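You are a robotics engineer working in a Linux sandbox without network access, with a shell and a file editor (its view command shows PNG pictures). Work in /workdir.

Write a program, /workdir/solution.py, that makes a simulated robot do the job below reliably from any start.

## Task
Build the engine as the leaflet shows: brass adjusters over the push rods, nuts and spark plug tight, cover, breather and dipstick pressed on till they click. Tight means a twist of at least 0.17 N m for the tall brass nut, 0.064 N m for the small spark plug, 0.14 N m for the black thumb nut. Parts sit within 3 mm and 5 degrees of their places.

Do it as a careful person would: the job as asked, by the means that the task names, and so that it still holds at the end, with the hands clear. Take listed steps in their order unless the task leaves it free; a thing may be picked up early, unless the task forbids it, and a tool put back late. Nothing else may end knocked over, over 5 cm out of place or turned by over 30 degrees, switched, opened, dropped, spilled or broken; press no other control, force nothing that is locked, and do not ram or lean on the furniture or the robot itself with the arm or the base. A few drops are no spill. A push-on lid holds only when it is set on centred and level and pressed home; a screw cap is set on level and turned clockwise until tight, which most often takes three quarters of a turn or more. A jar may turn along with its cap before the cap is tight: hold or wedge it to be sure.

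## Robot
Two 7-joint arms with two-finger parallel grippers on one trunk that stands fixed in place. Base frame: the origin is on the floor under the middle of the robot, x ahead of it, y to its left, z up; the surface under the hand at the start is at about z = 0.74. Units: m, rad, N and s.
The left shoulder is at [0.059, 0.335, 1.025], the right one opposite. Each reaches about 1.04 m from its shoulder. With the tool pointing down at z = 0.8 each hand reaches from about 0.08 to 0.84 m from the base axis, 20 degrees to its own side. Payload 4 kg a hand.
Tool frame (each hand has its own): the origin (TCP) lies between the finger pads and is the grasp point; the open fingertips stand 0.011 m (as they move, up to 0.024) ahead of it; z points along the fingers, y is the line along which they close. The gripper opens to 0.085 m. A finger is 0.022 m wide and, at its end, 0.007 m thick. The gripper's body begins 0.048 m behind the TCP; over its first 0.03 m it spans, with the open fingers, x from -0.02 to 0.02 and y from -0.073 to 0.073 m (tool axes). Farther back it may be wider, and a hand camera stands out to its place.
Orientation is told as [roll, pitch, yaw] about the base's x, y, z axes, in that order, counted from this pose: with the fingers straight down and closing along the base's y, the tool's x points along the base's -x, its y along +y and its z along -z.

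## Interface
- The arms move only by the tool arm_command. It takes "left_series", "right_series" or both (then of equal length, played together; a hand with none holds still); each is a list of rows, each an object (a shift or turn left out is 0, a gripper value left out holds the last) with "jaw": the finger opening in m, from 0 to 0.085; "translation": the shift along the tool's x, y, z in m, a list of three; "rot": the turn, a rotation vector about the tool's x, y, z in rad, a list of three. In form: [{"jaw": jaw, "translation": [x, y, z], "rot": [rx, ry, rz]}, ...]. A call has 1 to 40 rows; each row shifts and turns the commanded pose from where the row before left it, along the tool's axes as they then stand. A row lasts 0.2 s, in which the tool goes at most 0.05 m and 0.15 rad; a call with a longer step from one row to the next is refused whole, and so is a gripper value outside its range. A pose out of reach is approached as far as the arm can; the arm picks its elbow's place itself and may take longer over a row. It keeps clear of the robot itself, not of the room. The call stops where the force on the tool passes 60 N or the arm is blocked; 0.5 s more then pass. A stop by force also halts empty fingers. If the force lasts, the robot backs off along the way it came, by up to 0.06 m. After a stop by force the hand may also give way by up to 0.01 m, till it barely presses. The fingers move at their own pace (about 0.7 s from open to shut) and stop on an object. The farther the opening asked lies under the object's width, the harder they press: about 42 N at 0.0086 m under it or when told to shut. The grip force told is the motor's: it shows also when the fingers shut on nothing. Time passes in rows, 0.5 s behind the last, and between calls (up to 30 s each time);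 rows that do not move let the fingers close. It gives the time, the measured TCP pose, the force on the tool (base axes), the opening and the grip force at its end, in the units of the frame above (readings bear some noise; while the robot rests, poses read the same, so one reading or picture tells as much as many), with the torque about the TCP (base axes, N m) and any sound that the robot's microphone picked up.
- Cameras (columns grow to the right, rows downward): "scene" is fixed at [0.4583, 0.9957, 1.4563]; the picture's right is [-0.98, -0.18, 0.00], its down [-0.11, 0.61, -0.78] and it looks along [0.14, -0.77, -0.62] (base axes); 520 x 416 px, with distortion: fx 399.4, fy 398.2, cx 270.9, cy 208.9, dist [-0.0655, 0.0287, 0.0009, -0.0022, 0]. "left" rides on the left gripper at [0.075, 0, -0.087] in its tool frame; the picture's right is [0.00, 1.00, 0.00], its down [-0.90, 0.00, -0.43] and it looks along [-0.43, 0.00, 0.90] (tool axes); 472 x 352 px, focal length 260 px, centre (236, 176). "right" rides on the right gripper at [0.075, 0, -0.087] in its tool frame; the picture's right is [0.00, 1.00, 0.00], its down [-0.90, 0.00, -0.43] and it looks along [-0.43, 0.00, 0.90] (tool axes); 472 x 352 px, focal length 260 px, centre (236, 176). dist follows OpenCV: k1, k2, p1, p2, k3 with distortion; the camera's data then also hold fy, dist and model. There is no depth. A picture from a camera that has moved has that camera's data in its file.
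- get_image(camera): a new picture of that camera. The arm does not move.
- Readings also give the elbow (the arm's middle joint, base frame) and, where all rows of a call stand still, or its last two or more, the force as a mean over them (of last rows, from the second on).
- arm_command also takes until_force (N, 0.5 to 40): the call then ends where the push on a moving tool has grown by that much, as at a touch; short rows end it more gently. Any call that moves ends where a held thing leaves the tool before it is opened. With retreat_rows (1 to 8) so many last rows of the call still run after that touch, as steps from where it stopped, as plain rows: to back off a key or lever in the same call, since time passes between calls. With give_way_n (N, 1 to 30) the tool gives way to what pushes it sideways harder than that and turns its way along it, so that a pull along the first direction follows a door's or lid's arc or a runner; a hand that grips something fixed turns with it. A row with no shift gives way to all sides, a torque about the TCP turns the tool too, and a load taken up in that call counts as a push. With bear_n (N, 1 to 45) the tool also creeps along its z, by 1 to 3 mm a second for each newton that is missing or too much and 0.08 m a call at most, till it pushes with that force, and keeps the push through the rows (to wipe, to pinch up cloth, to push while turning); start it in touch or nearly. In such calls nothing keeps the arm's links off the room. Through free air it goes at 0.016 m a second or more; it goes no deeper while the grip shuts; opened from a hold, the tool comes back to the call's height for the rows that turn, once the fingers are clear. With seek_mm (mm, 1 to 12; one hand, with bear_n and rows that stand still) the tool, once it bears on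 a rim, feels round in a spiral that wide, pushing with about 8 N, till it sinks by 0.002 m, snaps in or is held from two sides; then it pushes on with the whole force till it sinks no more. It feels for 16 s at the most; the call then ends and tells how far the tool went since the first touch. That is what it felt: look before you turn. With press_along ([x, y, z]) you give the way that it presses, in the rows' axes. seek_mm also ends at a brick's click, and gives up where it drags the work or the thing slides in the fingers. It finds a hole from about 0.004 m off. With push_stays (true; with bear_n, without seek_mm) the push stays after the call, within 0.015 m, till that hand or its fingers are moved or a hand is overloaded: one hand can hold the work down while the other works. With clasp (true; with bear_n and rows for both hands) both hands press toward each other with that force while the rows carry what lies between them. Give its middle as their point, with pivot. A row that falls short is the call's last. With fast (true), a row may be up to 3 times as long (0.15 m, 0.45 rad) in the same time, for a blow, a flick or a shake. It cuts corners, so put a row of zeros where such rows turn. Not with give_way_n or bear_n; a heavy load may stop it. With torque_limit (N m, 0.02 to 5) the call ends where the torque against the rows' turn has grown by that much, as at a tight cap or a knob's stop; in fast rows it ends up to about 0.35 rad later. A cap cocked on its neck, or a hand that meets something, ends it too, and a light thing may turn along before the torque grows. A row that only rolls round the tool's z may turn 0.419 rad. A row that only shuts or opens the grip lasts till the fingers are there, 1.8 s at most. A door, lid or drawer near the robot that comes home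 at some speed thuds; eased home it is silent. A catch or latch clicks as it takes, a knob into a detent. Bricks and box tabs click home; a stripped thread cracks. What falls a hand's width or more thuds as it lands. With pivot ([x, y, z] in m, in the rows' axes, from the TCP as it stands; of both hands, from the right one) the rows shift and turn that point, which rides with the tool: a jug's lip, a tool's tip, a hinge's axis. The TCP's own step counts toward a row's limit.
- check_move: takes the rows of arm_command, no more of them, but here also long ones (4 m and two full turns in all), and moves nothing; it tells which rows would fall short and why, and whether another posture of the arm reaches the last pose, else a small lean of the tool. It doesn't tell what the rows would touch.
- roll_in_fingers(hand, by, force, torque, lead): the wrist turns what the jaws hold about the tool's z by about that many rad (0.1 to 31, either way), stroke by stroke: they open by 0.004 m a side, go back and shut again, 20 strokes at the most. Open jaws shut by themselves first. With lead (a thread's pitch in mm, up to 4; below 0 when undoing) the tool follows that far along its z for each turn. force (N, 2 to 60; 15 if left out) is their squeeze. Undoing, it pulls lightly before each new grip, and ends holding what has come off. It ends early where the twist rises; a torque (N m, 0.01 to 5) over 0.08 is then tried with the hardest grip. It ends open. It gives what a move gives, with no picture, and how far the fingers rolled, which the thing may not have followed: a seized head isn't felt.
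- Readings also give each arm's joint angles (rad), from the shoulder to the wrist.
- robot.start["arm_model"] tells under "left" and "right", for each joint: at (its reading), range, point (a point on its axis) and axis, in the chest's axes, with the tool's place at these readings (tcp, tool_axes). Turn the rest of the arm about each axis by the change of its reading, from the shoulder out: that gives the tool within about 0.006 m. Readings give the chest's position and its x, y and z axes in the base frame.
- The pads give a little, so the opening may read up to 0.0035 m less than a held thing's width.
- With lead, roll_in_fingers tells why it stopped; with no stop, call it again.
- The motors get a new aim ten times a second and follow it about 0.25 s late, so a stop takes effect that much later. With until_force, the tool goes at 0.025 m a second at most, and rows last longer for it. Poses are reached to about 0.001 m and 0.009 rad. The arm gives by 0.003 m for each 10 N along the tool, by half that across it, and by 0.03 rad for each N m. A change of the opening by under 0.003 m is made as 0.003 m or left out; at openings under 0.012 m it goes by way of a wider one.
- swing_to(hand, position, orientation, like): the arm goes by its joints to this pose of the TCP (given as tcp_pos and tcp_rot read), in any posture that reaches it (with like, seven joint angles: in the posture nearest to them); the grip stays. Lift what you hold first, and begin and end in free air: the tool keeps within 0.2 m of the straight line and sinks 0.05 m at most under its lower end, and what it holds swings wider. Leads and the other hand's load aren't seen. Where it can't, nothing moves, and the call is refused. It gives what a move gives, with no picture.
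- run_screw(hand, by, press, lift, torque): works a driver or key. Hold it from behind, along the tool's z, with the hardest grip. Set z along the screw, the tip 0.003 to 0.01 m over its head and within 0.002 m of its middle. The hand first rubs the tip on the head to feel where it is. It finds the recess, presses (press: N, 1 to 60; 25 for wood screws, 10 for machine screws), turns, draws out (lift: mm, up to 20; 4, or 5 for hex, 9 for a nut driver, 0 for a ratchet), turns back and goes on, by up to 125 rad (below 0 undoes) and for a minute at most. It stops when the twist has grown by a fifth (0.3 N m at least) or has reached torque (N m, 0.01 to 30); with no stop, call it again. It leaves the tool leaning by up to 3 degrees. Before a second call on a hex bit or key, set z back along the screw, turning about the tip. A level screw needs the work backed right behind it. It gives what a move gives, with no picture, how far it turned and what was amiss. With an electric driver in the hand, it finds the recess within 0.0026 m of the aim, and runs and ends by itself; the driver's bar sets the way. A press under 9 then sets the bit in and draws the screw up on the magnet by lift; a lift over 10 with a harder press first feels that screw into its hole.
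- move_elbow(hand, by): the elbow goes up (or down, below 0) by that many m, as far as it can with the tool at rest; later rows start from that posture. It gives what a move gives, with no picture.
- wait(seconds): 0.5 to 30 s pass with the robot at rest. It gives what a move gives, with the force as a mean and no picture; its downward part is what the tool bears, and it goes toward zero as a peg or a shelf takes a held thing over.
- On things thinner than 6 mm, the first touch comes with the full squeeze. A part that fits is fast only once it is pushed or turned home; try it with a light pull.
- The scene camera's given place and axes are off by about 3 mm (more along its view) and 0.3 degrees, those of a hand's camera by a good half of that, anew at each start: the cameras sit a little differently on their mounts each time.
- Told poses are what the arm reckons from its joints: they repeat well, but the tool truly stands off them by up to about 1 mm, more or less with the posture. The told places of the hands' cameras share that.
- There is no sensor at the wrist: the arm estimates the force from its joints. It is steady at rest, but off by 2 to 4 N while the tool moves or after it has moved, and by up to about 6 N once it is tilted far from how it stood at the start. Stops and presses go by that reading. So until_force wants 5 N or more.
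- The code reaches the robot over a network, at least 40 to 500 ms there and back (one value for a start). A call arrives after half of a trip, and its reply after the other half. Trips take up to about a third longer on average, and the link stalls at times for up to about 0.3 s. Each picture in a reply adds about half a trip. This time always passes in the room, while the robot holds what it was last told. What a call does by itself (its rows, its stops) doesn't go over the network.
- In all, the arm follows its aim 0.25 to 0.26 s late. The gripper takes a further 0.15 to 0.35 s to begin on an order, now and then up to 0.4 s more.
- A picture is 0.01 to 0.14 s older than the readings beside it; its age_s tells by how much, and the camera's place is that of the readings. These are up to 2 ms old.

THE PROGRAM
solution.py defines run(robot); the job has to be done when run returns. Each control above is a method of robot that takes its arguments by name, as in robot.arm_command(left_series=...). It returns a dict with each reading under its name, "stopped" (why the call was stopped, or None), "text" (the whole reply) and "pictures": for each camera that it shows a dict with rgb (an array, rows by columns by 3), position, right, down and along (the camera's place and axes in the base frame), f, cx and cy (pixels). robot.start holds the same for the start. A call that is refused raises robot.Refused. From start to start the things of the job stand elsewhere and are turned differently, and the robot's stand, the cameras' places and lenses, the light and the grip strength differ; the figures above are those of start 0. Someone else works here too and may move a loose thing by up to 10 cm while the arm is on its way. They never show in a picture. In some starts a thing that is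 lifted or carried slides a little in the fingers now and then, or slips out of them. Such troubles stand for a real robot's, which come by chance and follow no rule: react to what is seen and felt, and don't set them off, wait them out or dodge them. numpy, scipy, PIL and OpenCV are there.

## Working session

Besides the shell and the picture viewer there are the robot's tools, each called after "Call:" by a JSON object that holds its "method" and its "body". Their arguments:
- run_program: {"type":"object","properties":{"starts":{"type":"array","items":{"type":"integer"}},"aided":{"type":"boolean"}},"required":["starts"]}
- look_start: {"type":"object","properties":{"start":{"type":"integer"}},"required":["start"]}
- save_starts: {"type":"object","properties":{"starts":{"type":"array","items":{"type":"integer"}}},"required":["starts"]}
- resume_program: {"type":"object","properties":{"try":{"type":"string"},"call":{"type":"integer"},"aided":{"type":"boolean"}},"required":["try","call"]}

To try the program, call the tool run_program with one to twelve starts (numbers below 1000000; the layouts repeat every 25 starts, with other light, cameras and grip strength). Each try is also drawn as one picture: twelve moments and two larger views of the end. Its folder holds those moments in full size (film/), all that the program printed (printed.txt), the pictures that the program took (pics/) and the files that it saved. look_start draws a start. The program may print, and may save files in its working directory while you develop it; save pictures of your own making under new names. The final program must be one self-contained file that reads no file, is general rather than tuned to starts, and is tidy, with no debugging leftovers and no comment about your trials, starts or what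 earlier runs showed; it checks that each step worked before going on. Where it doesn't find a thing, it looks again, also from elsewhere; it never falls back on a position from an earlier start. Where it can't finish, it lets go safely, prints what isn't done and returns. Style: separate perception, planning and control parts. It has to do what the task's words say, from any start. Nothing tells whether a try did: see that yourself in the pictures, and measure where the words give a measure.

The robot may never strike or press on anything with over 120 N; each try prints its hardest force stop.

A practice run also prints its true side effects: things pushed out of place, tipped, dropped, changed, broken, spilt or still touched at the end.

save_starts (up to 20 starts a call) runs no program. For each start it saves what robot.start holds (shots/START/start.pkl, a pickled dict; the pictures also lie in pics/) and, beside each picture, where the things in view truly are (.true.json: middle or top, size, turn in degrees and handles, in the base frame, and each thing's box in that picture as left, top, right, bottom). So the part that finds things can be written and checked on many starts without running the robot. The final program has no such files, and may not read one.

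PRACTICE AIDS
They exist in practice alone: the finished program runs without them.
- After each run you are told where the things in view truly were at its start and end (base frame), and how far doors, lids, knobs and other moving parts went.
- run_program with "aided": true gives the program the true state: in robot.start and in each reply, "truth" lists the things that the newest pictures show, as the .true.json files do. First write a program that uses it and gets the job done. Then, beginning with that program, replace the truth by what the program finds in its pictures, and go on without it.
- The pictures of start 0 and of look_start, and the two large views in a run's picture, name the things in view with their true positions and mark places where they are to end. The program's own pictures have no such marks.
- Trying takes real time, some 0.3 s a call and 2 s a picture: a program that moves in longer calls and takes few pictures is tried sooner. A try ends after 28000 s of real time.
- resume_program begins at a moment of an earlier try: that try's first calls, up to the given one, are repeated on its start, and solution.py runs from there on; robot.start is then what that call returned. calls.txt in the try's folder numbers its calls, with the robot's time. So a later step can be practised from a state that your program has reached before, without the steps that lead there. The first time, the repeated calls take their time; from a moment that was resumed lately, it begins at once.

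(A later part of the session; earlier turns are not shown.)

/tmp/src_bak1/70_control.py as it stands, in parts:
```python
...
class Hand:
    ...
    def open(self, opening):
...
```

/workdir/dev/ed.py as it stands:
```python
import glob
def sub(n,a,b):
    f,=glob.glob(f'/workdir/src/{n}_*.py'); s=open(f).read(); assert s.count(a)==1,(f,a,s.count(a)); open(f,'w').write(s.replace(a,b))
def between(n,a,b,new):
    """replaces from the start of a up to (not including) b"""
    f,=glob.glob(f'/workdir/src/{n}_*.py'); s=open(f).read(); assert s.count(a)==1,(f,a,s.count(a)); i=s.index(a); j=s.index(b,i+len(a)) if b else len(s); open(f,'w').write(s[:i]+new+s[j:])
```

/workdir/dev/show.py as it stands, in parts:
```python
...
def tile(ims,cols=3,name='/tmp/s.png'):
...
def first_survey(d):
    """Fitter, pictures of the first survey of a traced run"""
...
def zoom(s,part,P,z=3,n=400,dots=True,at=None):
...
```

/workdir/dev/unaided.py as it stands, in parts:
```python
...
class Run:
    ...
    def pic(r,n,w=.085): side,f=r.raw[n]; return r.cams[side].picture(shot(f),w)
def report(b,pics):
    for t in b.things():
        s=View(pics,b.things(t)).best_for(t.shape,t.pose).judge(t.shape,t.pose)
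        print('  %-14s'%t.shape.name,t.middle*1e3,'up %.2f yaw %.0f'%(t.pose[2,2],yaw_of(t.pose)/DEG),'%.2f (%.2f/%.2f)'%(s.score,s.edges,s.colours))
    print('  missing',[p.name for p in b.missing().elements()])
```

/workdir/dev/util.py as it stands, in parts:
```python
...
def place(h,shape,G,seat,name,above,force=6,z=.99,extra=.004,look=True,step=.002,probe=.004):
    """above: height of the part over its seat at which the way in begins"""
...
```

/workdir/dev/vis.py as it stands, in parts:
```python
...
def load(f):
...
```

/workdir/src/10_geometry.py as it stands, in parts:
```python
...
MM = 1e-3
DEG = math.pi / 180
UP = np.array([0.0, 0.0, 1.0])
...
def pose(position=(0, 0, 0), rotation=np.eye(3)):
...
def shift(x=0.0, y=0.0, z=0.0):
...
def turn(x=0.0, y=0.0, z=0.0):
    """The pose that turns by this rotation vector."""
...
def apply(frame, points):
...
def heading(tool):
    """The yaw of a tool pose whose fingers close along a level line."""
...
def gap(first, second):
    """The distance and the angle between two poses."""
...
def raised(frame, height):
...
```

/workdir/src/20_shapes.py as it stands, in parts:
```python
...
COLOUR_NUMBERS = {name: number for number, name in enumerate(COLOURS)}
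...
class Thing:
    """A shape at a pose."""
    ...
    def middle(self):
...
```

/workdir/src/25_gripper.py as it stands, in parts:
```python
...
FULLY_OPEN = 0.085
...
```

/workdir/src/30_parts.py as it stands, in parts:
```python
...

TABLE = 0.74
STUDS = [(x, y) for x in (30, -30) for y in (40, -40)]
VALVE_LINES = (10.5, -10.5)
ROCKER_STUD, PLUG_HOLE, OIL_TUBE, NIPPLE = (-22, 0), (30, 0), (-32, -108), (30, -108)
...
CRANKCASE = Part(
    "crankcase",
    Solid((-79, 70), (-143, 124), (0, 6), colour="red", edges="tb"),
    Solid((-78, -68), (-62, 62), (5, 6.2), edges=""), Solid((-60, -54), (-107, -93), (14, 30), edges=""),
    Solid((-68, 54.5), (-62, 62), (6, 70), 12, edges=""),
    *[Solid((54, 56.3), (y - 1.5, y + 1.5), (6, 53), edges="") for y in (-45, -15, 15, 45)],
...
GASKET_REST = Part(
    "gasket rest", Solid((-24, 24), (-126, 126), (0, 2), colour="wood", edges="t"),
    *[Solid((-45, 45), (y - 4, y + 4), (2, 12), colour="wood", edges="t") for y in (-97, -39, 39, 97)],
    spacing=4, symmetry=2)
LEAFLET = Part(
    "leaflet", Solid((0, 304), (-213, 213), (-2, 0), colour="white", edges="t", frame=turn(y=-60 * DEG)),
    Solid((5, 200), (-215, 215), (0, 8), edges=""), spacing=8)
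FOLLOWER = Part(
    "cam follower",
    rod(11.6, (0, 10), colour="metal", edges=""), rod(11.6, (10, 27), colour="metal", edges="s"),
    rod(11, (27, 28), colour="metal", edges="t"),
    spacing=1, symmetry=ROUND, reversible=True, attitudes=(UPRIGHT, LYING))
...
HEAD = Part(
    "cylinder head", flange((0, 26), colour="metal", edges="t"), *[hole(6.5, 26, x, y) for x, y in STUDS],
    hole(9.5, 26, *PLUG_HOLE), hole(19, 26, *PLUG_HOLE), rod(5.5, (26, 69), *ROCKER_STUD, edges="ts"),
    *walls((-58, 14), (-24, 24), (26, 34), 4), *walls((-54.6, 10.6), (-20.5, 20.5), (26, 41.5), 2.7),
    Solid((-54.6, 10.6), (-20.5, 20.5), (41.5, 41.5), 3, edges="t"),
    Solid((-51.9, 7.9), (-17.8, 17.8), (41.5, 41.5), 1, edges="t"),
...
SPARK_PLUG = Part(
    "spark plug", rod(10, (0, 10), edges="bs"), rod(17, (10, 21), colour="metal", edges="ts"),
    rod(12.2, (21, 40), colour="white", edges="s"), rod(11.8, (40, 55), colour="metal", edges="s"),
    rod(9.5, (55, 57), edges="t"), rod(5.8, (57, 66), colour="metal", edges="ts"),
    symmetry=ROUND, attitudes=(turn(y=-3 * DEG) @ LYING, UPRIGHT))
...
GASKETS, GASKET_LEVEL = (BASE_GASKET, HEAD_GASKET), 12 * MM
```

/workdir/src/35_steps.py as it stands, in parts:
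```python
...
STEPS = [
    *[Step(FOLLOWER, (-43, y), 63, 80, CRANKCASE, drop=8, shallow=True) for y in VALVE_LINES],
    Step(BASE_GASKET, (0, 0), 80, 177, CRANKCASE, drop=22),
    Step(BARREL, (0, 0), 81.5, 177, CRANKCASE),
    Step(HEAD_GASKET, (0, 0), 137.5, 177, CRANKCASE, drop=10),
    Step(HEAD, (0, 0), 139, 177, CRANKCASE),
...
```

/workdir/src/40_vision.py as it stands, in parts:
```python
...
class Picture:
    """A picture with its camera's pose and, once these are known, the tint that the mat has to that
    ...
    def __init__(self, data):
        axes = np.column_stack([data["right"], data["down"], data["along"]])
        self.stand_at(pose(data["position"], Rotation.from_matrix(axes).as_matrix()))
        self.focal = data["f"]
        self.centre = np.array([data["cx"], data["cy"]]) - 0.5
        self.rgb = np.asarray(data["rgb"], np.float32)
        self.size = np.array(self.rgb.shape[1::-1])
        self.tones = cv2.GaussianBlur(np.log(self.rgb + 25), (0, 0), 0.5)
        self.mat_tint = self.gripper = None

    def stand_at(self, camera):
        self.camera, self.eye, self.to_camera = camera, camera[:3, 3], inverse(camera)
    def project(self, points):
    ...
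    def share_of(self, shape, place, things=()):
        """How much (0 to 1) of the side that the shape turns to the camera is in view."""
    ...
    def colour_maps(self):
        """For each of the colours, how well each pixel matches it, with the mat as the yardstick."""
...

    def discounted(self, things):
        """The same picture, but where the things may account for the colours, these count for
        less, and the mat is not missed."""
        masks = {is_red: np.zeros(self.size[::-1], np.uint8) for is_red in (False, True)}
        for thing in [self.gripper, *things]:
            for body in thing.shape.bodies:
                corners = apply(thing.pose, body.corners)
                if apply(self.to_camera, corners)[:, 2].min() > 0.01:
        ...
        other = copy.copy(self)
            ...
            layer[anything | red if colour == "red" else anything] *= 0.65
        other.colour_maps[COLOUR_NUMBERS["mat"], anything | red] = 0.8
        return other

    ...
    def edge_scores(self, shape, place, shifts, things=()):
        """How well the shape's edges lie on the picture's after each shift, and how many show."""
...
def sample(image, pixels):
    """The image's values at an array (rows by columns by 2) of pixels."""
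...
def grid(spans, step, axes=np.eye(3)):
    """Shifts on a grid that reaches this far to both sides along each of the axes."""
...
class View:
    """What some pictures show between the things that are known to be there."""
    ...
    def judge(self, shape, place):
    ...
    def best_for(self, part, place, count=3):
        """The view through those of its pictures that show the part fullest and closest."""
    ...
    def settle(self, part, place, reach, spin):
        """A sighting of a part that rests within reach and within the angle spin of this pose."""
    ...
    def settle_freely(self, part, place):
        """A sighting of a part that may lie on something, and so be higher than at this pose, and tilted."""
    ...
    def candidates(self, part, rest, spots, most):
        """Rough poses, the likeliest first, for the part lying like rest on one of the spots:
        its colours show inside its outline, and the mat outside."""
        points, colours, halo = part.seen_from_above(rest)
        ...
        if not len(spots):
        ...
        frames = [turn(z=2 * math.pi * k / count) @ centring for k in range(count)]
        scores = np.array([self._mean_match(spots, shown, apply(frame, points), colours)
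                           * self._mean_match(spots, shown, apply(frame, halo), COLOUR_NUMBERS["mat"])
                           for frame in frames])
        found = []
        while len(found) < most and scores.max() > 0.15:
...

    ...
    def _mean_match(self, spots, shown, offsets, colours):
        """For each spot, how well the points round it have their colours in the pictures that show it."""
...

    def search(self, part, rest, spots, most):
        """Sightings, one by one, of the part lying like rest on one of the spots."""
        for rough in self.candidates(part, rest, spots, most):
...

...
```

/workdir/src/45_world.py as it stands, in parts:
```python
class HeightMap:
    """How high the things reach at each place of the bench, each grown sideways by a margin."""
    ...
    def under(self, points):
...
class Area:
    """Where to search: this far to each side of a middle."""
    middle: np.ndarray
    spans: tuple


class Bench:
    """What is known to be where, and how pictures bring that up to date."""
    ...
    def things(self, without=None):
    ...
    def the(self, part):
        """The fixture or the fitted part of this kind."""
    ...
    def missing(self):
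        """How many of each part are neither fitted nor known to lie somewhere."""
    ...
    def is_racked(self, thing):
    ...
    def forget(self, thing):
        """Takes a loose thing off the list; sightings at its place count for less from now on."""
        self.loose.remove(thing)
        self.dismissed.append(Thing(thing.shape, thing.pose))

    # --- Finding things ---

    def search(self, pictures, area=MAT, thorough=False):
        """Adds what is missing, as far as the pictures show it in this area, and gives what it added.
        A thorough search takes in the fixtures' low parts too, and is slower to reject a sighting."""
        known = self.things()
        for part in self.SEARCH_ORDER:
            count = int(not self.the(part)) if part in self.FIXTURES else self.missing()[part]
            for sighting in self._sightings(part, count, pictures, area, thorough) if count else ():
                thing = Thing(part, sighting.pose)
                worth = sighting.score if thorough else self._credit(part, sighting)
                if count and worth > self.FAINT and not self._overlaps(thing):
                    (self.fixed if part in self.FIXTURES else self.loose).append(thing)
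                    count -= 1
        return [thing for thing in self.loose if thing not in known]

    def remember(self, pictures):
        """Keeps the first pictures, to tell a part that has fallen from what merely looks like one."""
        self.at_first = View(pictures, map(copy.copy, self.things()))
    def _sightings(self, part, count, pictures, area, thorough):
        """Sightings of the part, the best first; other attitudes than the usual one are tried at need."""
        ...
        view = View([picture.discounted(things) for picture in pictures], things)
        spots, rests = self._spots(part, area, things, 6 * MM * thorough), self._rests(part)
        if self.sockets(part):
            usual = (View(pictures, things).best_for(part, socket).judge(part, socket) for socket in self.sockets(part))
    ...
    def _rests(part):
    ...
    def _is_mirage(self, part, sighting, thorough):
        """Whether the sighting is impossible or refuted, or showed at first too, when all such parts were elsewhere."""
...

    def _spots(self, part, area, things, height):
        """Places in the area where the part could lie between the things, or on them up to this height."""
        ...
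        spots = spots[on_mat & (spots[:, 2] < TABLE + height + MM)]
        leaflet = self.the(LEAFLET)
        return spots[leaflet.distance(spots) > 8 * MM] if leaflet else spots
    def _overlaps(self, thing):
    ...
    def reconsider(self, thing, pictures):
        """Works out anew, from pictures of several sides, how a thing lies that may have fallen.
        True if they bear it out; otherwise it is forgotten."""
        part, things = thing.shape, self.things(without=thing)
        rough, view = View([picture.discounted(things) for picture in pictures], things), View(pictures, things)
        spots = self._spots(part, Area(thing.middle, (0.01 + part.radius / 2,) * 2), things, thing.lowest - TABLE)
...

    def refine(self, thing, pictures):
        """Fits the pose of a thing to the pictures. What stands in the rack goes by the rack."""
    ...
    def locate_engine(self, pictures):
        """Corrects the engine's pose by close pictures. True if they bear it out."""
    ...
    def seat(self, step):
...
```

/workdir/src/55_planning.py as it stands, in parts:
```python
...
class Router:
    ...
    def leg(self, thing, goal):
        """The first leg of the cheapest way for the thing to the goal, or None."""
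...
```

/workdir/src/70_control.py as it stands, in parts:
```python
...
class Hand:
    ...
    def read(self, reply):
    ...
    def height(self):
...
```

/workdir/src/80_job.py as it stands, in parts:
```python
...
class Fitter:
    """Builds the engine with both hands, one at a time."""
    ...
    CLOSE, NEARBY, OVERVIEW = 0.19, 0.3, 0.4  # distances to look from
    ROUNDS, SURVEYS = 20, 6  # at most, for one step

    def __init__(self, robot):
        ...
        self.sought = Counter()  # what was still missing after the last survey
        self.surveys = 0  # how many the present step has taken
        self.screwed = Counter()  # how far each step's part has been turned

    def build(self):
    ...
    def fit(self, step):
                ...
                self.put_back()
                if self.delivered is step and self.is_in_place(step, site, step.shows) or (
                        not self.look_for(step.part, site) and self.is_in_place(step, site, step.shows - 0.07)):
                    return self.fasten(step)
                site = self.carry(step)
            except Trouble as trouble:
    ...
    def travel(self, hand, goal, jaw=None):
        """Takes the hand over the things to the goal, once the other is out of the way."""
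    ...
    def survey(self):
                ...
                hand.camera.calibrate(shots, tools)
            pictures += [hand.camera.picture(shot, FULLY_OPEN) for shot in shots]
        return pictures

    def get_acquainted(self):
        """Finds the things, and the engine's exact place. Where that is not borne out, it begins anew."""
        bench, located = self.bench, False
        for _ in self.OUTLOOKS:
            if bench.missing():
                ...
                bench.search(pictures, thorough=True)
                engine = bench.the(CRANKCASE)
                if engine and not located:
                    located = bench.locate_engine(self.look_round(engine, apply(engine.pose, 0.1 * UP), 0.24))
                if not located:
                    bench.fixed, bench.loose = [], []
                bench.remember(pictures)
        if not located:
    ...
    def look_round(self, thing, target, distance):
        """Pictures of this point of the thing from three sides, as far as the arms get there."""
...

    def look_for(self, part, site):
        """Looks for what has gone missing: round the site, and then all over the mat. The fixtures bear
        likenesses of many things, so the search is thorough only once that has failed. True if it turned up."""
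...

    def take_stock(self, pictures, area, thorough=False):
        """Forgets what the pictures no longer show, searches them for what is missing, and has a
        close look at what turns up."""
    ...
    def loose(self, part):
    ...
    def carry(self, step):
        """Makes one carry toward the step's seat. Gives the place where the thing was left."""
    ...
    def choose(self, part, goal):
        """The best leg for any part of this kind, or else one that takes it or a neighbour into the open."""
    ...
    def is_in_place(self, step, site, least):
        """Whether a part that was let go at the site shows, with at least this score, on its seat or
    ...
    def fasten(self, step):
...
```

```bash
cd /workdir; export OMP_NUM_THREADS=1; cat > /tmp/c20.py <<'EOF'
exec(open('/workdir/dev/unaided.py').read())
r=Run('057_start20'); byname={p.name:p for p in Bench.SEARCH_ORDER}
_c={}
def P(*ns): return [_c.setdefault(n,r.pic(n)) for n in ns]
def bench():
    b=Bench()
    for n,p in pickle.load(open('/workdir/dev/bench20.pkl','rb')):
        t=Thing(byname[n],p); (b.fixed if t.shape in Bench.FIXTURES else b.loose).append(t)
    b.remember(P(*r.ns[:10]))
    b.forget([t for t in b.loose if t.shape is FOLLOWER and t.middle[1]<-.2][0]); return b
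EOF
cat > /tmp/t11.py <<'EOF'
exec(open('/tmp/c20.py').read())
ims=[]
for ns,x in (((91,95,98),(674,152,757)),((104,107,114),(649,-12,755)),((221,224,227),(385,513,747)),((250,253,256),(410,513,746)),((337,340,343),(716,-240,757)),((383,386,389),(628,-101,746)),((393,396,399),(607,-114,746)),((439,444,447),(361,120,747)),((482,485,488),(262,246,746)),((491,494,497),(254,231,746)),((518,521,524),(273,228,746)),((603,606,609),(691,-254,757))):
    b=bench(); x=np.array(x)/1e3; rest=FOLLOWER.rests[int(x[2]<.75)]
    if ns[0]>260: h=[t for t in b.loose if t.shape is HEAD][0]; h.pose=shift(.4,.08,TABLE)@turn(z=60*DEG)@HEAD.rests[0]
    t=Thing(FOLLOWER,shift(x[0],x[1],TABLE+(.0035 if x[2]>.756 else 0))@rest); b.loose.append(t); pics=P(*ns)
    ok=b.reconsider(t,pics); s=View(pics,b.things(t)).judge(FOLLOWER,t.pose)
    if ok: b.loose.remove(t)
    b.mirages.clear()
    before=b.at_first.best_for(FOLLOWER,s.pose).settle(FOLLOWER,s.pose,2*MM,.05).score
    print(ns,ok,t.middle*1e3,'up %.2f'%t.pose[2,2],'%.2f (%.2f/%.2f)'%(s.score,s.edges,s.colours),'before %.2f'%before,'overlap',b._overlaps(t),'each',[round(View([p],b.things()).judge(FOLLOWER,t.pose).score,2) for p in pics])
    class S: pic=max(pics,key=lambda p:p.share_of(FOLLOWER,t.pose,b.things()))
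    im=zoom(S,FOLLOWER,t.pose,n=330); cv2.putText(im,str(ns[0]),(5,20),0,.7,(255,255,0),2); ims.append(im)
tile(ims,4)
EOF
python3 /tmp/t11.py
```

```text
(91, 95, 98) False [674.  152.  757.5] up 1.00 0.10 (0.01/0.73) before 0.07 overlap False each [0.07, 0.08, 0.14]
(104, 107, 114) False [649. -12. 754.] up 1.00 0.20 (0.06/0.73) before 0.21 overlap False each [0.39, 0.0, 0.28]
(221, 224, 227) True [411.7 515.3 745.8] up 0.00 0.65 (0.69/0.62) before 0.00 overlap True each [0.0, 0.0, 0.64]
(250, 253, 256) False [410.  513.  745.8] up 0.00 0.00 (-0.00/0.13) before 0.00 overlap True each [0.0, 0.0, 0.0]
(337, 340, 343) True [ 715.1 -244.9  757.5] up 1.00 0.51 (0.26/1.00) before 0.54 overlap False each [0.49, 0.5, 0.54]
(383, 386, 389) False [ 628.  -101.   745.8] up 0.00 0.16 (0.17/0.15) before 0.13 overlap False each [0.0, 0.23, 0.14]
(393, 396, 399) True [ 615.8 -126.1  754. ] up 1.00 0.64 (0.65/0.64) before 0.38 overlap True each [0.0, 0.0, 0.58]
(439, 444, 447) True [364.1 110.1 754. ] up 1.00 0.43 (0.19/1.00) before 0.06 overlap True each [0.46, 0.39, 0.45]
(482, 485, 488) False [262.  246.  745.8] up 0.00 0.00 (-0.05/0.42) before 0.01 overlap False each [0.0, 0.0, 0.0]
(491, 494, 497) True [273.3 227.7 745.8] up 0.00 0.46 (0.22/0.95) before 0.11 overlap False each [0.2, 0.52, 0.61]
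(518, 521, 524) False [273.  228.  745.8] up 0.00 0.02 (0.00/0.10) before 0.07 overlap False each [0.04, 0.0, 0.02]
(603, 606, 609) True [ 687.4 -235.3  757.5] up 1.00 0.42 (0.18/1.00) before 0.30 overlap False each [0.39, 0.0, 0.51]
```

View /tmp/s.png

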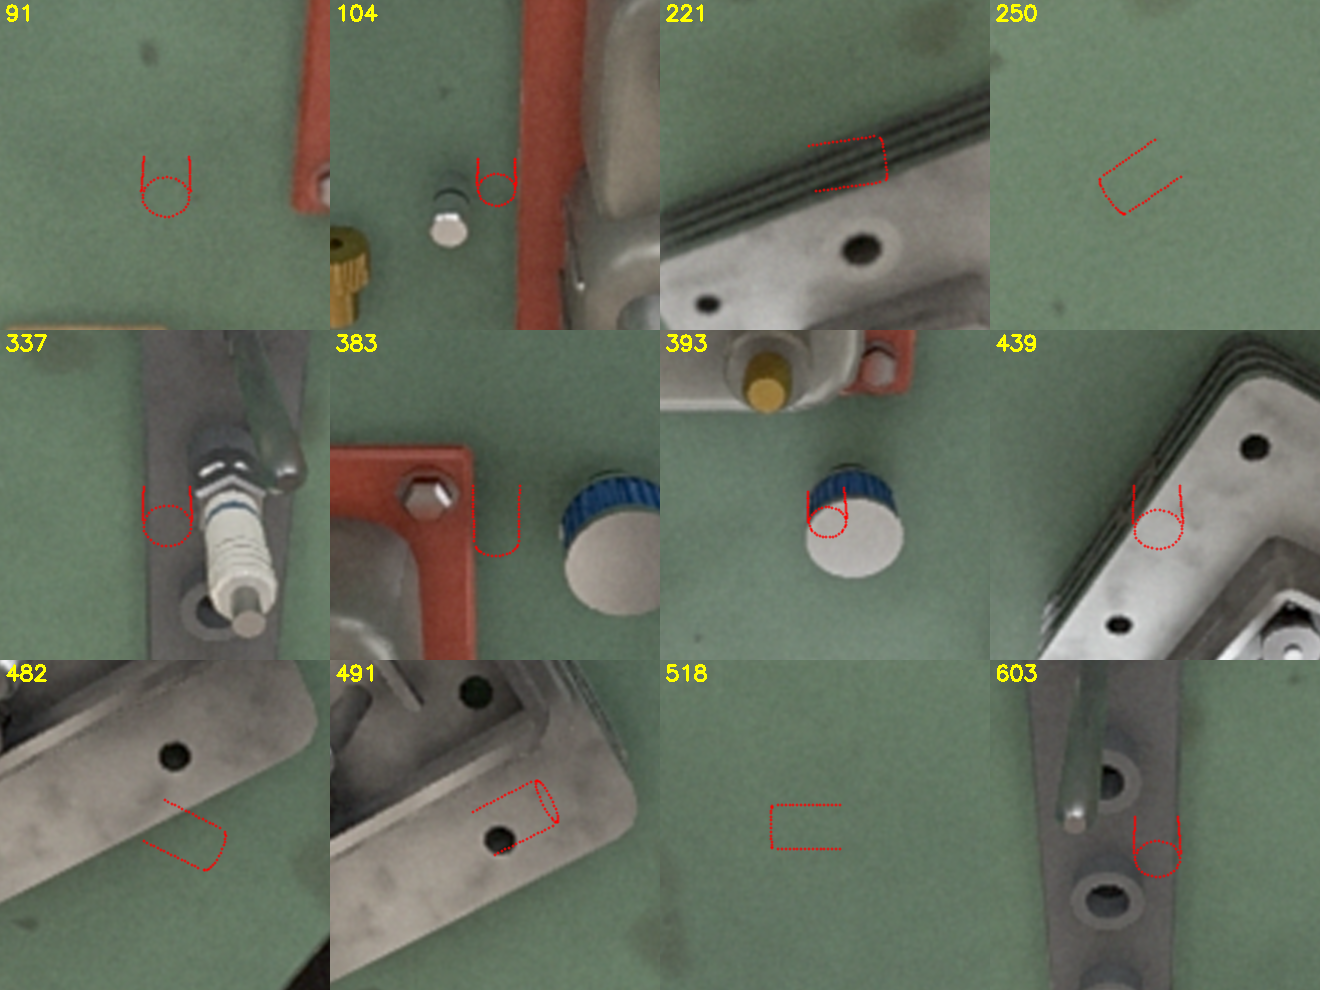

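```bash
cd /workdir; export OMP_NUM_THREADS=1; python3 - <<'EOF'
exec(open('/workdir/dev/ed.py').read())
sub(40,'''        its colours show inside its outline, and the mat outside."""''','''        its colours show inside its outline, and the mat outside. Up on a thing, its edges count too."""''')
sub(40,'''        scores = np.array([self._mean_match(spots, shown, apply(frame, points), colours)
                           * self._mean_match(spots, shown, apply(frame, halo), COLOUR_NUMBERS["mat"])
''','''        scores = np.array([self._mean_match(spots, shown, apply(frame, points), colours)
                           * self._mean_match(spots, shown, apply(frame, halo), COLOUR_NUMBERS["mat"])
                           * (1 + 2 * self._mean_edges(spots, shown & (spots[:, 2] > LOW), part, frame @ rest))
''')
sub(40,'''    def search(self, part, rest, spots, most):
''','''    def _mean_edges(self, spots, shown, part, attitude):
        """For each spot, how well the part's edges match there in the pictures that show it."""
        total = np.zeros(len(spots))
        for picture, mask in zip(self.pictures, shown):
            if mask.any():
                central = min(spots[mask], key=partial(math.dist, spots[mask].mean(0)))
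                total[mask] += picture.edge_scores(part, shift(*central) @ attitude, spots[mask] - central)[0]
        return total / (shown.sum(0) + 0.3)

    def search(self, part, rest, spots, most):
''')
sub(30,'''TABLE = 0.74
''','''TABLE = 0.74
LOW = TABLE + 0.02  # what lies higher than this lies up on something
''')
sub(45,'''    """Where to search: this far to each side of a middle."""
    middle: np.ndarray
    spans: tuple
''','''    """Where to search: this far to each side of a middle, and on things up to this height."""
    middle: np.ndarray
    spans: tuple
    height: float = 0.0
''')
sub(45,'''        spots, rests = self._spots(part, area, things, 6 * MM * thorough), self._rests(part)
''','''        spots = self._spots(part, replace(area, height=max(area.height, 6 * MM * thorough)), things)
        rests = self._rests(part)
''')
between(45,'''    def _spots(self, part, area, things, height):''','''        leaflet = self.the(LEAFLET)''','''    def _spots(self, part, area, things):
        """Places in the area where the part could lie between the things, or on their flat tops."""
        spots = np.array([*area.middle[:2], TABLE]) + grid(area.spans, np.clip(part.radius / 7, 2.5 * MM, 12 * MM))
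        tops = HeightMap([thing for thing in things if part not in self.FIXTURES
                          and (thing.shape is not GASKET_REST or part not in GASKETS)], MM)
        spots[:, 2] = tops.under(spots)
        on_mat = (np.abs(spots[:, :2] - self.MAT.middle) <= self.MAT.spans).all(1)
        flat = np.ptp(tops.under(spots[:, None] + grid((4 * MM, 4 * MM), 8 * MM / 2)), axis=1) < MM
        spots = spots[on_mat & (spots[:, 2] < TABLE + area.height + MM) & (flat | (spots[:, 2] < LOW))]
''')
sub(45,'8 * MM / 2','4 * MM')
between(45,'''        part, things = thing.shape, self.things(without=thing)
        rough, view''','''    def refine(''','''        self.loose.remove(thing)
        part, things = thing.shape, self.things()
        rough, view = View([picture.discounted(things) for picture in pictures], things), View(pictures, things)
        spots = self._spots(part, Area(thing.middle, (0.01 + part.radius / 2,) * 2, thing.lowest - TABLE), things)
        places = [thing.pose] + [sighting.pose for rest in self._rests(part)
                                 for sighting in rough.search(part, rest, spots, 3)
                                 if not self._overlaps(Thing(part, sighting.pose))]
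        best = max((view.judge(part, place) for place in places), key=lambda sighting: sighting.score)
        propped = view.settle_freely(part, best.pose)
        racked = self.is_racked(Thing(part, best.pose))
        if propped.score > best.score + 0.06 and not racked:
            best = propped
        least = self.SURE if racked else self.DOUBTFUL
        if best.score > least and not self._is_mirage(part, best, thorough=True):
            thing.pose = best.pose
            self.loose.append(thing)
        else:
            self.mirages.append(thing)
        return thing in self.loose

''')
between(80,'''                if self.delivered is step and self.is_in_place''','''                site = self.carry(step)''','''                if self.delivered is step and self.is_in_place(step, site, step.shows):
                    return self.fasten(step)
                accounted_for = self.look_for(step.part, site)
                if not accounted_for and self.is_in_place(step, site, step.shows - 0.07):
                    return self.fasten(step)
                if not accounted_for or not self.loose(step.part):
                    self.search_engine()
''')
sub(80,'''                engine = bench.the(CRANKCASE)
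                if engine and not located:
                    located = bench.locate_engine(self.look_round(engine, apply(engine.pose, 0.1 * UP), 0.24))
''','''                if bench.the(CRANKCASE) and not located:
                    close_ups = self.look_round_engine()
                    located = bench.locate_engine(close_ups)
''')
sub(80,'''        bench, located = self.bench, False
''','''        bench, close_ups, located = self.bench, [], False
''')
sub(80,'bench.remember(pictures)','bench.remember(pictures + close_ups)')
sub(80,'''    def look_for(self, part, site):
''','''    def look_round_engine(self):
        engine = self.bench.the(CRANKCASE)
        return self.look_round(engine, apply(engine.pose, 0.1 * UP), 0.24)

    def look_for(self, part, site):
''')
sub(80,'''    def take_stock(self, pictures, area, thorough=False):
''','''    def search_engine(self):
        """Looks for what may have fallen onto the engine or close beside it."""
        area = Area(self.bench.the(CRANKCASE).middle, (0.1, 0.16), 0.18)
        self.take_stock(self.look_round_engine(), area, thorough=True)
        self.sought = self.bench.missing()

    def take_stock(self, pictures, area, thorough=False):
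''')
EOF
sed -i 's/b.remember(P(\*r.ns\[:10\]))/b.remember(P(*r.ns[:13]))/' /tmp/c20.py
cat > /tmp/t12.py <<'EOF'
exec(open('/tmp/c20.py').read())
T=np.array([.543,-.042,.793])
for ns in ((85,),(172,175,164),(214,217),(274,265),(175,),(214,),(172,),(104,107,114),(383,386,389),(393,396,399)):
    b=bench(); pics=P(*ns); t0=time.time()
    if ns[0]>160:
        b.loose.remove([t for t in b.loose if t.shape is FOLLOWER][0]); b.fixed.append(Thing(FOLLOWER,b.seat(STEPS[0])))
    area=Area(b.the(CRANKCASE).middle,(.1,.16),.18)
    ss=b._sightings(FOLLOWER,1,pics,area,True)
    print(ns,'%.0fs'%(time.time()-t0),[((apply(s.pose,FOLLOWER.middle)*1e3).round().tolist(),round(s.pose[2,2]),round(s.score,2)) for s in ss[:4]],flush=True)
EOF
python3 /tmp/t12.py & python3 /tmp/t11.py | cut -c1-60; wait
```

```text
(85,) 7s [([525.0, -44.0, 800.0], 1, 0.5), ([526.0, 40.0, 834.0], 1, 0.5), ([526.0, 40.0, 834.0], 1, 0.47), ([525.0, -27.0, 800.0], 1, 0.45)]
(91, 95, 98) False [674.  152.  757.5] up 1.00 0.10 (0.01/0.
(104, 107, 114) False [649. -12. 754.] up 1.00 0.20 (0.06/0.
(221, 224, 227) False [385.  513.  745.8] up 0.00 0.11 (0.07
(250, 253, 256) False [410.  513.  745.8] up 0.00 0.00 (-0.0
(337, 340, 343) True [ 715.1 -244.9  757.5] up 1.00 0.51 (0.
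(383, 386, 389) False [ 628.  -101.   745.8] up 0.00 0.16 (0
(393, 396, 399) False [ 607.  -114.   745.8] up 0.00 0.00 (-
(439, 444, 447) False [361.  120.  745.8] up 0.00 0.00 (-0.0
(482, 485, 488) False [262.  246.  745.8] up 0.00 0.00 (-0.0
(491, 494, 497) True [273.3 227.7 745.8] up 0.00 0.46 (0.22/
(518, 521, 524) False [273.  228.  745.8] up 0.00 0.02 (0.00
(603, 606, 609) False [ 691.  -254.   757.5] up 1.00 0.06 (0
(172, 175, 164) 10s [([551.0, 95.0, 826.0], 0, 0.6), ([527.0, 61.0, 845.0], 1, 0.44), ([552.0, 52.0, 871.0], 1, 0.42), ([543.0, -7.0, 824.0], 1, 0.39)]
(214, 217) 9s [([527.0, 33.0, 834.0], 1, 0.43), ([530.0, 34.0, 834.0], 1, 0.41), ([523.0, 93.0, 826.0], 0, 0.55), ([530.0, 34.0, 834.0], 1, 0.39)]
(274, 265) 8s [([519.0, 40.0, 834.0], 1, 0.52), ([542.0, -0.0, 834.0], 1, 0.49), ([540.0, 1.0, 834.0], 1, 0.47), ([542.0, 0.0, 826.0], 0, 0.61)]
(175,) 5s [([545.0, 10.0, 826.0], 0, 0.77), ([579.0, 40.0, 863.0], 0, 0.69), ([577.0, 44.0, 871.0], 1, 0.51), ([613.0, 73.0, 826.0], 0, 0.61)]
(214,) 4s [([602.0, 2.0, 834.0], 1, 0.62), ([549.0, -43.0, 800.0], 1, 0.57), ([602.0, -8.0, 824.0], 1, 0.55), ([527.0, 33.0, 834.0], 1, 0.51)]
(172,) 4s [([538.0, 4.0, 834.0], 1, 0.59), ([565.0, 13.0, 834.0], 1, 0.56), ([544.0, -7.0, 824.0], 1, 0.55), ([566.0, 4.0, 834.0], 1, 0.55)]
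(104, 107, 114) 10s [([561.0, 92.0, 834.0], 1, 0.46), ([580.0, 109.0, 824.0], 1, 0.41), ([622.0, -39.0, 800.0], 1, 0.38), ([622.0, -39.0, 800.0], 1, 0.38)]
(383, 386, 389) 5s [([490.0, -17.0, 754.0], 1, 0.56), ([498.0, -22.0, 760.0], 1, 0.5), ([528.0, -23.0, 800.0], 1, 0.46), ([552.0, -24.0, 800.0], 1, 0.31)]
(393, 396, 399) 9s [([615.0, -49.0, 800.0], 1, 0.44), ([616.0, -39.0, 800.0], 1, 0.35), ([554.0, -49.0, 792.0], 0, 0.48), ([554.0, -49.0, 792.0], 0, 0.48)]
```

```bash
cd /workdir; export OMP_NUM_THREADS=1; cat > /tmp/t13.py <<'EOF'
exec(open('/tmp/c20.py').read())
b=bench(); T=np.array([.543,-.042,.793])
true=shift(.543,-.042,.786)@turn(z=-33*DEG)@FOLLOWER.rests[1]
for ns in ((85,),(104,),(175,),(172,),(214,),(85,104,175),(104,389,399)):
    v=View(P(*ns),b.things()); s=v.settle(FOLLOWER,true,3*MM,.2); f=v.settle_freely(FOLLOWER,s.pose)
    print(ns,apply(s.pose,FOLLOWER.middle)*1e3,'%.2f (%.2f/%.2f)'%(s.score,s.edges,s.colours),'free',apply(f.pose,FOLLOWER.middle)*1e3,'%.2f'%f.score)
cam={n:Picture({**json.load(open(r.raw[n][1][:-3]+'json')),'rgb':np.zeros((4,4,3))}).camera for n in r.ns}
M={a:[(n,round(gap(cam[a],cam[n])[0]*1e3,1)) for n in r.ns[10:] if gap(cam[a],cam[n])[0]<.012 and gap(cam[a],cam[n])[1]<.6] for a in r.ns[:10]}
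print(M)
def change(p,q,distance=.37):
    px=np.dstack(np.meshgrid(*map(np.arange,p.size)))
    rays=np.dstack([(px-p.centre)/p.focal,np.ones(px.shape[:2])])*distance
    d=p.tones-sample(q.tones,q.project(apply(p.camera,rays)))
    return np.abs(d-np.median(d,(0,1))).max(2)
ims=[]
for a in (7,19,41,45):
    if M[a]:
        p,q=P(M[a][0][0],a); c=change(p,q)
        ims+=[p.rgb.astype(np.uint8),np.dstack([np.clip(c*700,0,255).astype(np.uint8)]*3)]
tile(ims,4)
EOF
python3 /tmp/t13.py
```

```text
(85,) [544.3 -42.1 791.8] 0.56 (0.33/0.97) free [544.6 -40.7 797.7] 0.67
(104,) [543.  -40.8 791.8] 0.67 (0.45/0.99) free [536.1 -33.9 783.1] 0.00
(175,) [543.1 -40.7 791.8] 0.69 (0.48/1.00) free [538.2 -35.4 782.9] 0.65
(172,) [543.1 -41.9 791.8] 0.62 (0.39/0.99) free [540.8 -42.4 787.3] 0.60
(214,) [542.3 -44.  791.8] 0.66 (0.43/1.00) free [542.2 -43.9 797.2] 0.68
(85, 104, 175) [543.4 -41.2 791.8] 0.61 (0.37/0.99) free [544.  -42.  794.9] 0.66
(104, 389, 399) [543.9 -41.9 791.8] 0.59 (0.36/0.96) free [544.3 -42.  793. ] 0.65
{7: [(301, np.float64(3.0)), (567, np.float64(2.3))], 11: [(304, np.float64(0.3)), (570, np.float64(1.5))], 16: [(307, np.float64(0.6)), (573, np.float64(0.9))], 19: [(310, np.float64(0.6)), (576, np.float64(0.1))], 27: [(316, np.float64(3.0)), (581, np.float64(2.6))], 31: [(319, np.float64(0.8)), (585, np.float64(1.2))], 34: [(322, np.float64(1.0)), (588, np.float64(1.2))], 38: [(325, np.float64(1.0)), (591, np.float64(0.6))], 41: [(328, np.float64(0.5)), (594, np.float64(0.6))], 45: [(331, np.float64(1.6)), (598, np.float64(2.0))]}
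```

View /tmp/s.png

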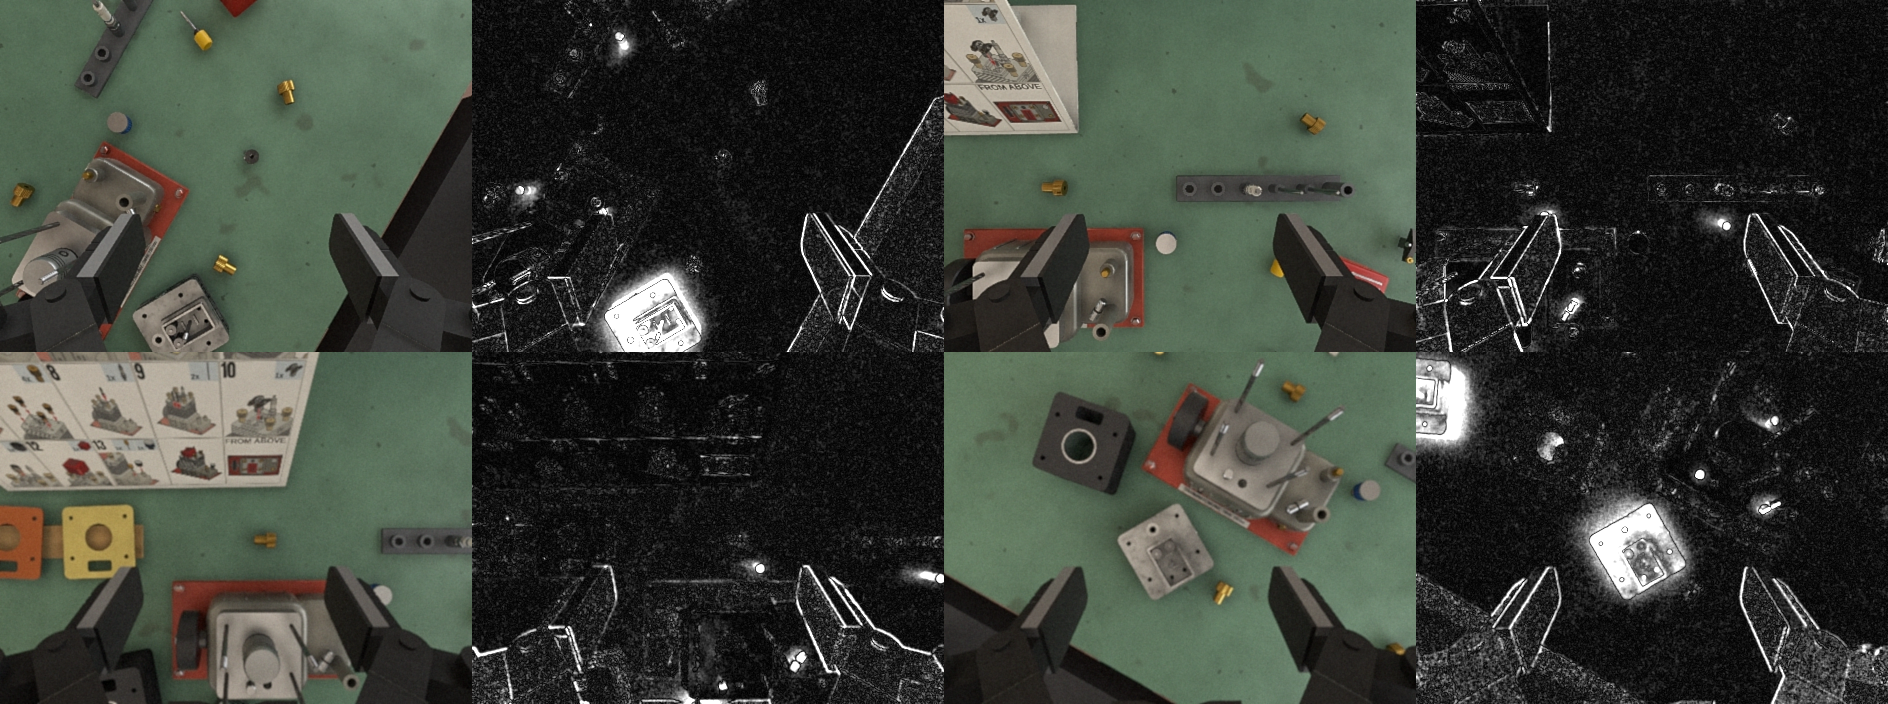

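```bash
cd /workdir; export OMP_NUM_THREADS=1; cp dev/versions/src_v3/40_vision.py dev/versions/src_v3/30_parts.py dev/versions/src_v3/80_job.py src/; python3 - <<'EOF'
exec(open('/workdir/dev/ed.py').read())
sub(40,'''        self.mat_tint = self.gripper = None
''','''        self.mat_tint = self.gripper = None
        self.novelty = 1.0  # for each pixel, how far (0 to 1) it may show something new
''')
sub(40,'''    def discounted(self, things):
        """The same picture, but where the things may account for the colours, these count for
        less, and the mat is not missed."""
''','''    def compare_with(self, before):
        """Notes where it differs from an earlier picture that was taken from much the same place."""
        pixels = np.dstack(np.meshgrid(*map(np.arange, self.size)))
        rays = np.dstack([(pixels - self.centre) / self.focal, np.ones(pixels.shape[:2])])
        points = apply(self.camera, rays * 0.9 * (self.eye[2] - TABLE))
        change = cv2.GaussianBlur(self.tones - sample(before.tones, before.project(points)), (0, 0), 0.7)
        change = np.abs(change - np.median(change, (0, 1))).max(2)
        self.novelty = np.clip((cv2.GaussianBlur(change, (0, 0), 1.5) - np.median(change) - 0.03) / 0.06, 0, 1)

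    def discounted(self, things):
        """The same picture, but where the things may account for the colours or nothing is new,
        the colours count for less, and the mat is not missed."""
''')
sub(40,'''        other.colour_maps[COLOUR_NUMBERS["mat"], anything | red] = 0.8
''','''        mat = np.where(anything | red, 0.8, self.colour_maps[COLOUR_NUMBERS["mat"]])
        other.colour_maps *= self.novelty
        other.colour_maps[COLOUR_NUMBERS["mat"]] = np.maximum(mat, 1 - self.novelty)
''')
sub(45,'(flat | (spots[:, 2] < LOW))','(flat | (spots[:, 2] < TABLE + 0.01))')
between(80,'''                if self.delivered is step and self.is_in_place''','''                site = self.carry(step)''','''                if self.delivered is step and self.is_in_place(step, site, step.shows):
                    return self.fasten(step)
                accounted_for = self.look_for(step.part, site)
                if not accounted_for and self.is_in_place(step, site, step.shows - 0.07):
                    return self.fasten(step)
                if not accounted_for or not self.loose(step.part):
                    self.look_for_changes()
''')
sub(80,'''            pictures += [hand.camera.picture(shot, FULLY_OPEN) for shot in shots]
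''','''            taken = [hand.camera.picture(shot, FULLY_OPEN) for shot in shots]
            self.first_survey.setdefault(hand, taken)
            pictures += taken
''')
sub(80,'''        self.surveys = 0  # how many the present step has taken
''','''        self.surveys = 0  # how many the present step has taken
        self.first_survey = {}  # each hand's pictures
''')
sub(80,'ROUNDS, SURVEYS = 20, 6','ROUNDS, SURVEYS = 20, 5')
sub(80,'''    def take_stock(self, pictures, area, thorough=False):
''','''    def look_for_changes(self):
        """Takes the first survey's pictures again, and searches where they differ, on top of things too."""
        pictures = []
        for hand in self.hands:
            for before in self.first_survey[hand]:
                with suppress(Trouble):
                    self.travel(hand, before.gripper.pose, FULLY_OPEN)
                    pictures.append(hand.picture())
                    pictures[-1].compare_with(before)
        self.take_stock(pictures, replace(Bench.MAT, height=0.18), thorough=True)
        self.sought = self.bench.missing()

    def take_stock(self, pictures, area, thorough=False):
''')
EOF
sed -i 's/b.remember(P(\*r.ns\[:13\]))/b.remember(P(*r.ns[:10]))/' /tmp/c20.py
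cat > /tmp/t12.py <<'EOF'
exec(open('/tmp/c20.py').read())
def desc(T): return '%d/%d'%(heading(T)/DEG,np.degrees(np.arctan2(-T[2,0],-T[2,2]))*-1)
class R: Refused=KeyError; start=pickle.load(open('/workdir/shots/17/start.pkl','rb'))
for ns in ((301,304,307,310,316,319,322,325,328,331),(567,570,573,576,581,585,588,591,594,598)):
    b=bench(); pics=P(*ns); t0=time.time()
    for p,q in zip(pics,P(*r.ns[:10])): p.compare_with(q)
    b.loose.remove([t for t in b.loose if t.shape is FOLLOWER][0]); b.fixed.append(Thing(FOLLOWER,b.seat(STEPS[0])))
    h=[t for t in b.loose if t.shape is HEAD][0]; b.loose.remove(h)
    if ns[0]>500: b.loose.remove([t for t in b.loose if t.shape is SPARK_PLUG][0])
    area=replace(Bench.MAT,height=.18)
    found=b.search(pics,area,True); print('found',[(t.shape.name,t.middle*1e3,round(t.pose[2,2])) for t in found],'%.0fs'%(time.time()-t0))
    t=found[-1]; b.loose.remove(t)
    ss=b._sightings(FOLLOWER,1,pics,area,True); b.loose.append(t); p0=t.pose
    print([((apply(s.pose,FOLLOWER.middle)*1e3).round().tolist(),round(s.pose[2,2]),round(s.score,2)) for s in ss[:5]],flush=True)
    for cs in ((85,104,175),(104,389,399),(172,175,164)):
        t.pose=p0; ok=b.reconsider(t,P(*cs)); print(cs,ok,t.middle*1e3,t.pose[:3,2]*10)
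        if not ok: b.loose.append(t); b.mirages.clear(); continue
        f=Fitter(R()); f.bench=f.router.bench=b
        try: leg=f.choose(FOLLOWER,raised(b.seat(STEPS[1]),.008)); print('   ',leg.thing.shape.name,leg.hand.side,desc(leg.take.place@leg.hold.tool),leg.final,round(leg.cost,1),leg.hold.width,leg.take.opening,leg.hold.rough)
        except Trouble as e: print('   ',e); b.loose.append(t)
EOF
python3 /tmp/t12.py; sed -n 68,90p dev/trace.py; cat dev/ctxhook.py dev/drops.py
```

```text
found [('cylinder head', array([400.9,  81.2, 774.5]), 1), ('cam follower', array([416.6, 125.8, 780. ]), 1)] 22s
[([417.0, 126.0, 780.0], 1, 0.34), ([419.0, 22.0, 780.0], 1, 0.33), ([436.0, 95.0, 780.0], 1, 0.32), ([390.0, 75.0, 780.0], 1, 0.31), ([359.0, 77.0, 780.0], 1, 0.31)]
(85, 104, 175) False [416.6 125.8 780. ] [ 0.  0. 10.]
(104, 389, 399) False [416.6 125.8 780. ] [ 0.  0. 10.]
(172, 175, 164) True [433.9 132.2 745.8] [ 4.5 -8.9  0. ]
    cylinder head left 60/0 False 0.3 0.0479 0.0619 False
found [('cylinder head', array([399.5,  81.9, 774.5]), 1), ('spark plug', array([ 540. , -199.3,  773. ]), 1), ('cam follower', array([388.7,  53.7, 780. ]), 1)] 32s
[([389.0, 54.0, 780.0], 1, 0.37), ([398.0, 46.0, 780.0], 1, 0.34), ([413.0, 81.0, 795.0], 1, 0.34), ([422.0, 28.0, 780.0], 1, 0.34), ([422.0, 27.0, 780.0], 1, 0.34)]
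(85, 104, 175) False [388.7  53.7 780. ] [ 0.  0. 10.]
(104, 389, 399) False [388.7  53.7 780. ] [ 0.  0. 10.]
(172, 175, 164) False [388.7  53.7 780. ] [ 0.  0. 10.]
    t0, c0 = _tm.time(), _tm.process_time()
    if globals().get('RESUME'):
        st = _pk.load(open(RESUME, 'rb')); o = robot.wait(seconds=.5); robot.start = {**st['start'], **o, 'arm_model': st['start']['arm_model']}; _S['n'] = st['n'] + 1
        def acquainted(f):
            f.bench.fixed, f.bench.loose = ([Thing(_PARTS[n], P) for n, P in st[k]] for k in ('fixed', 'loose'))
            f.to_do = f.to_do[len(STEPS) - st['left']:]
            for h, c in zip(f.hands, st['cams']): h.camera.__dict__.update(c)
        Fitter.build = lambda f: (acquainted(f), [(f.fit(f.to_do[0]), f.to_do.pop(0)) for _ in list(f.to_do)])
    _S['start'] = {k: v for k, v in robot.start.items() if k != 'pictures'}
    try: _run(_Rec(robot))
    except Exception:
        _log(_tb.format_exc()); print(_tb.format_exc()[-500:])
        if globals().get('REPLAY'): raise
    _log('END real %.0f cpu %.0f' % (_tm.time() - t0, _tm.process_time() - c0))
import sys as _sys
_CTX = open(globals().get('CTXFILE', 'ctx.pkl'), 'wb')
_pic0 = Hand.picture
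def _ctx_picture(h):
    r = _pic0(h); f = _S['f']; fr = _sys._getframe(1); names = []
    while fr: names.append(fr.f_code.co_name); fr = fr.f_back
    ser = lambda ts: [(t.shape.name, t.pose.copy()) for t in ts]
    _pk.dump(dict(n=_S['n'], side=h.side, opening=h.opening, cam=dict(h.camera.__dict__), stack=[n for n in names if hasattr(Fitter, n)], step=f and min(len(STEPS) - len(f.to_do), len(STEPS) - 1),
                  load=h.load and (*ser([h.load])[0], h.load.pinch, h.load.down), fixed=f and ser(f.bench.fixed), loose=f and ser(f.bench.loose)), _CTX); _CTX.flush()
    return r
Hand.picture = _ctx_picture
# practice: let each kind of part go once on its way, as a slip would
import random as _rn, sys as _sys
_rng = _rn.Random(); _D = {'left': None, 'done': Counter()}
Fitter.ROUNDS = 8
_g0, _s0, _f0 = Hand.grasp, Hand.send, Fitter.fit
def _grasp(h, part, hold, tool):
    _g0(h, part, hold, tool); _D['left'] = None
    if _D['done'][part] < (2 if part is NUT else 1) and part.name not in globals().get('SPARE', ()): _D['left'] = _rng.randint(*globals().get('WHEN', (6, 26)))
def _send(h, poses, jaw=None, **options):
    k = _D['left']
    if not h.load or k is None or options or jaw is not None: return _s0(h, poses, jaw, **options)
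    if k >= len(poses) - 1 and not (len(poses) > 3 and _sys._getframe(2).f_code.co_name == '_fly'):
        _D['left'] = max(k - len(poses), 0); return _s0(h, poses, jaw, **options)
    k = min(k, len(poses) - 2); _D['left'] = None; _D['done'][h.load.shape] += 1
    rows = rows_through([h.aim, *poses[:k + 4]]); rows[k]['jaw'] = h.jaw = min(h.opening + 6 * MM, FULLY_OPEN)
    _log('DROP', h.load.shape.name, _tool(poses[k]))
    h.read(h.call('arm_command', **{h.side + '_series': rows}))
    raise RuntimeError('no drop')
def _fit2(f, step):
    try: _f0(f, step)
    except Trouble as e:
        _log('GIVEN UP', e); print('GIVEN UP', e)
        if step.part in (BARREL, HEAD): raise
        with suppress(Trouble): f.put_back()
        for t in f.loose(step.part)[:1]:
            if len(f.loose(step.part)) >= sum(s.part is step.part for s in f.to_do): f.bench.loose.remove(t); f.bench.fixed.append(t)
        if sum(t.shape is step.part for t in f.bench.fixed) < sum(s.part is step.part for s in STEPS[:len(STEPS) - len(f.to_do) + 1]): f.bench.fixed.append(Thing(step.part, f.bench.seat(step)))
        f.sought = f.bench.missing()
Hand.grasp, Hand.send, Fitter.fit = _grasp, _send, _fit2
```

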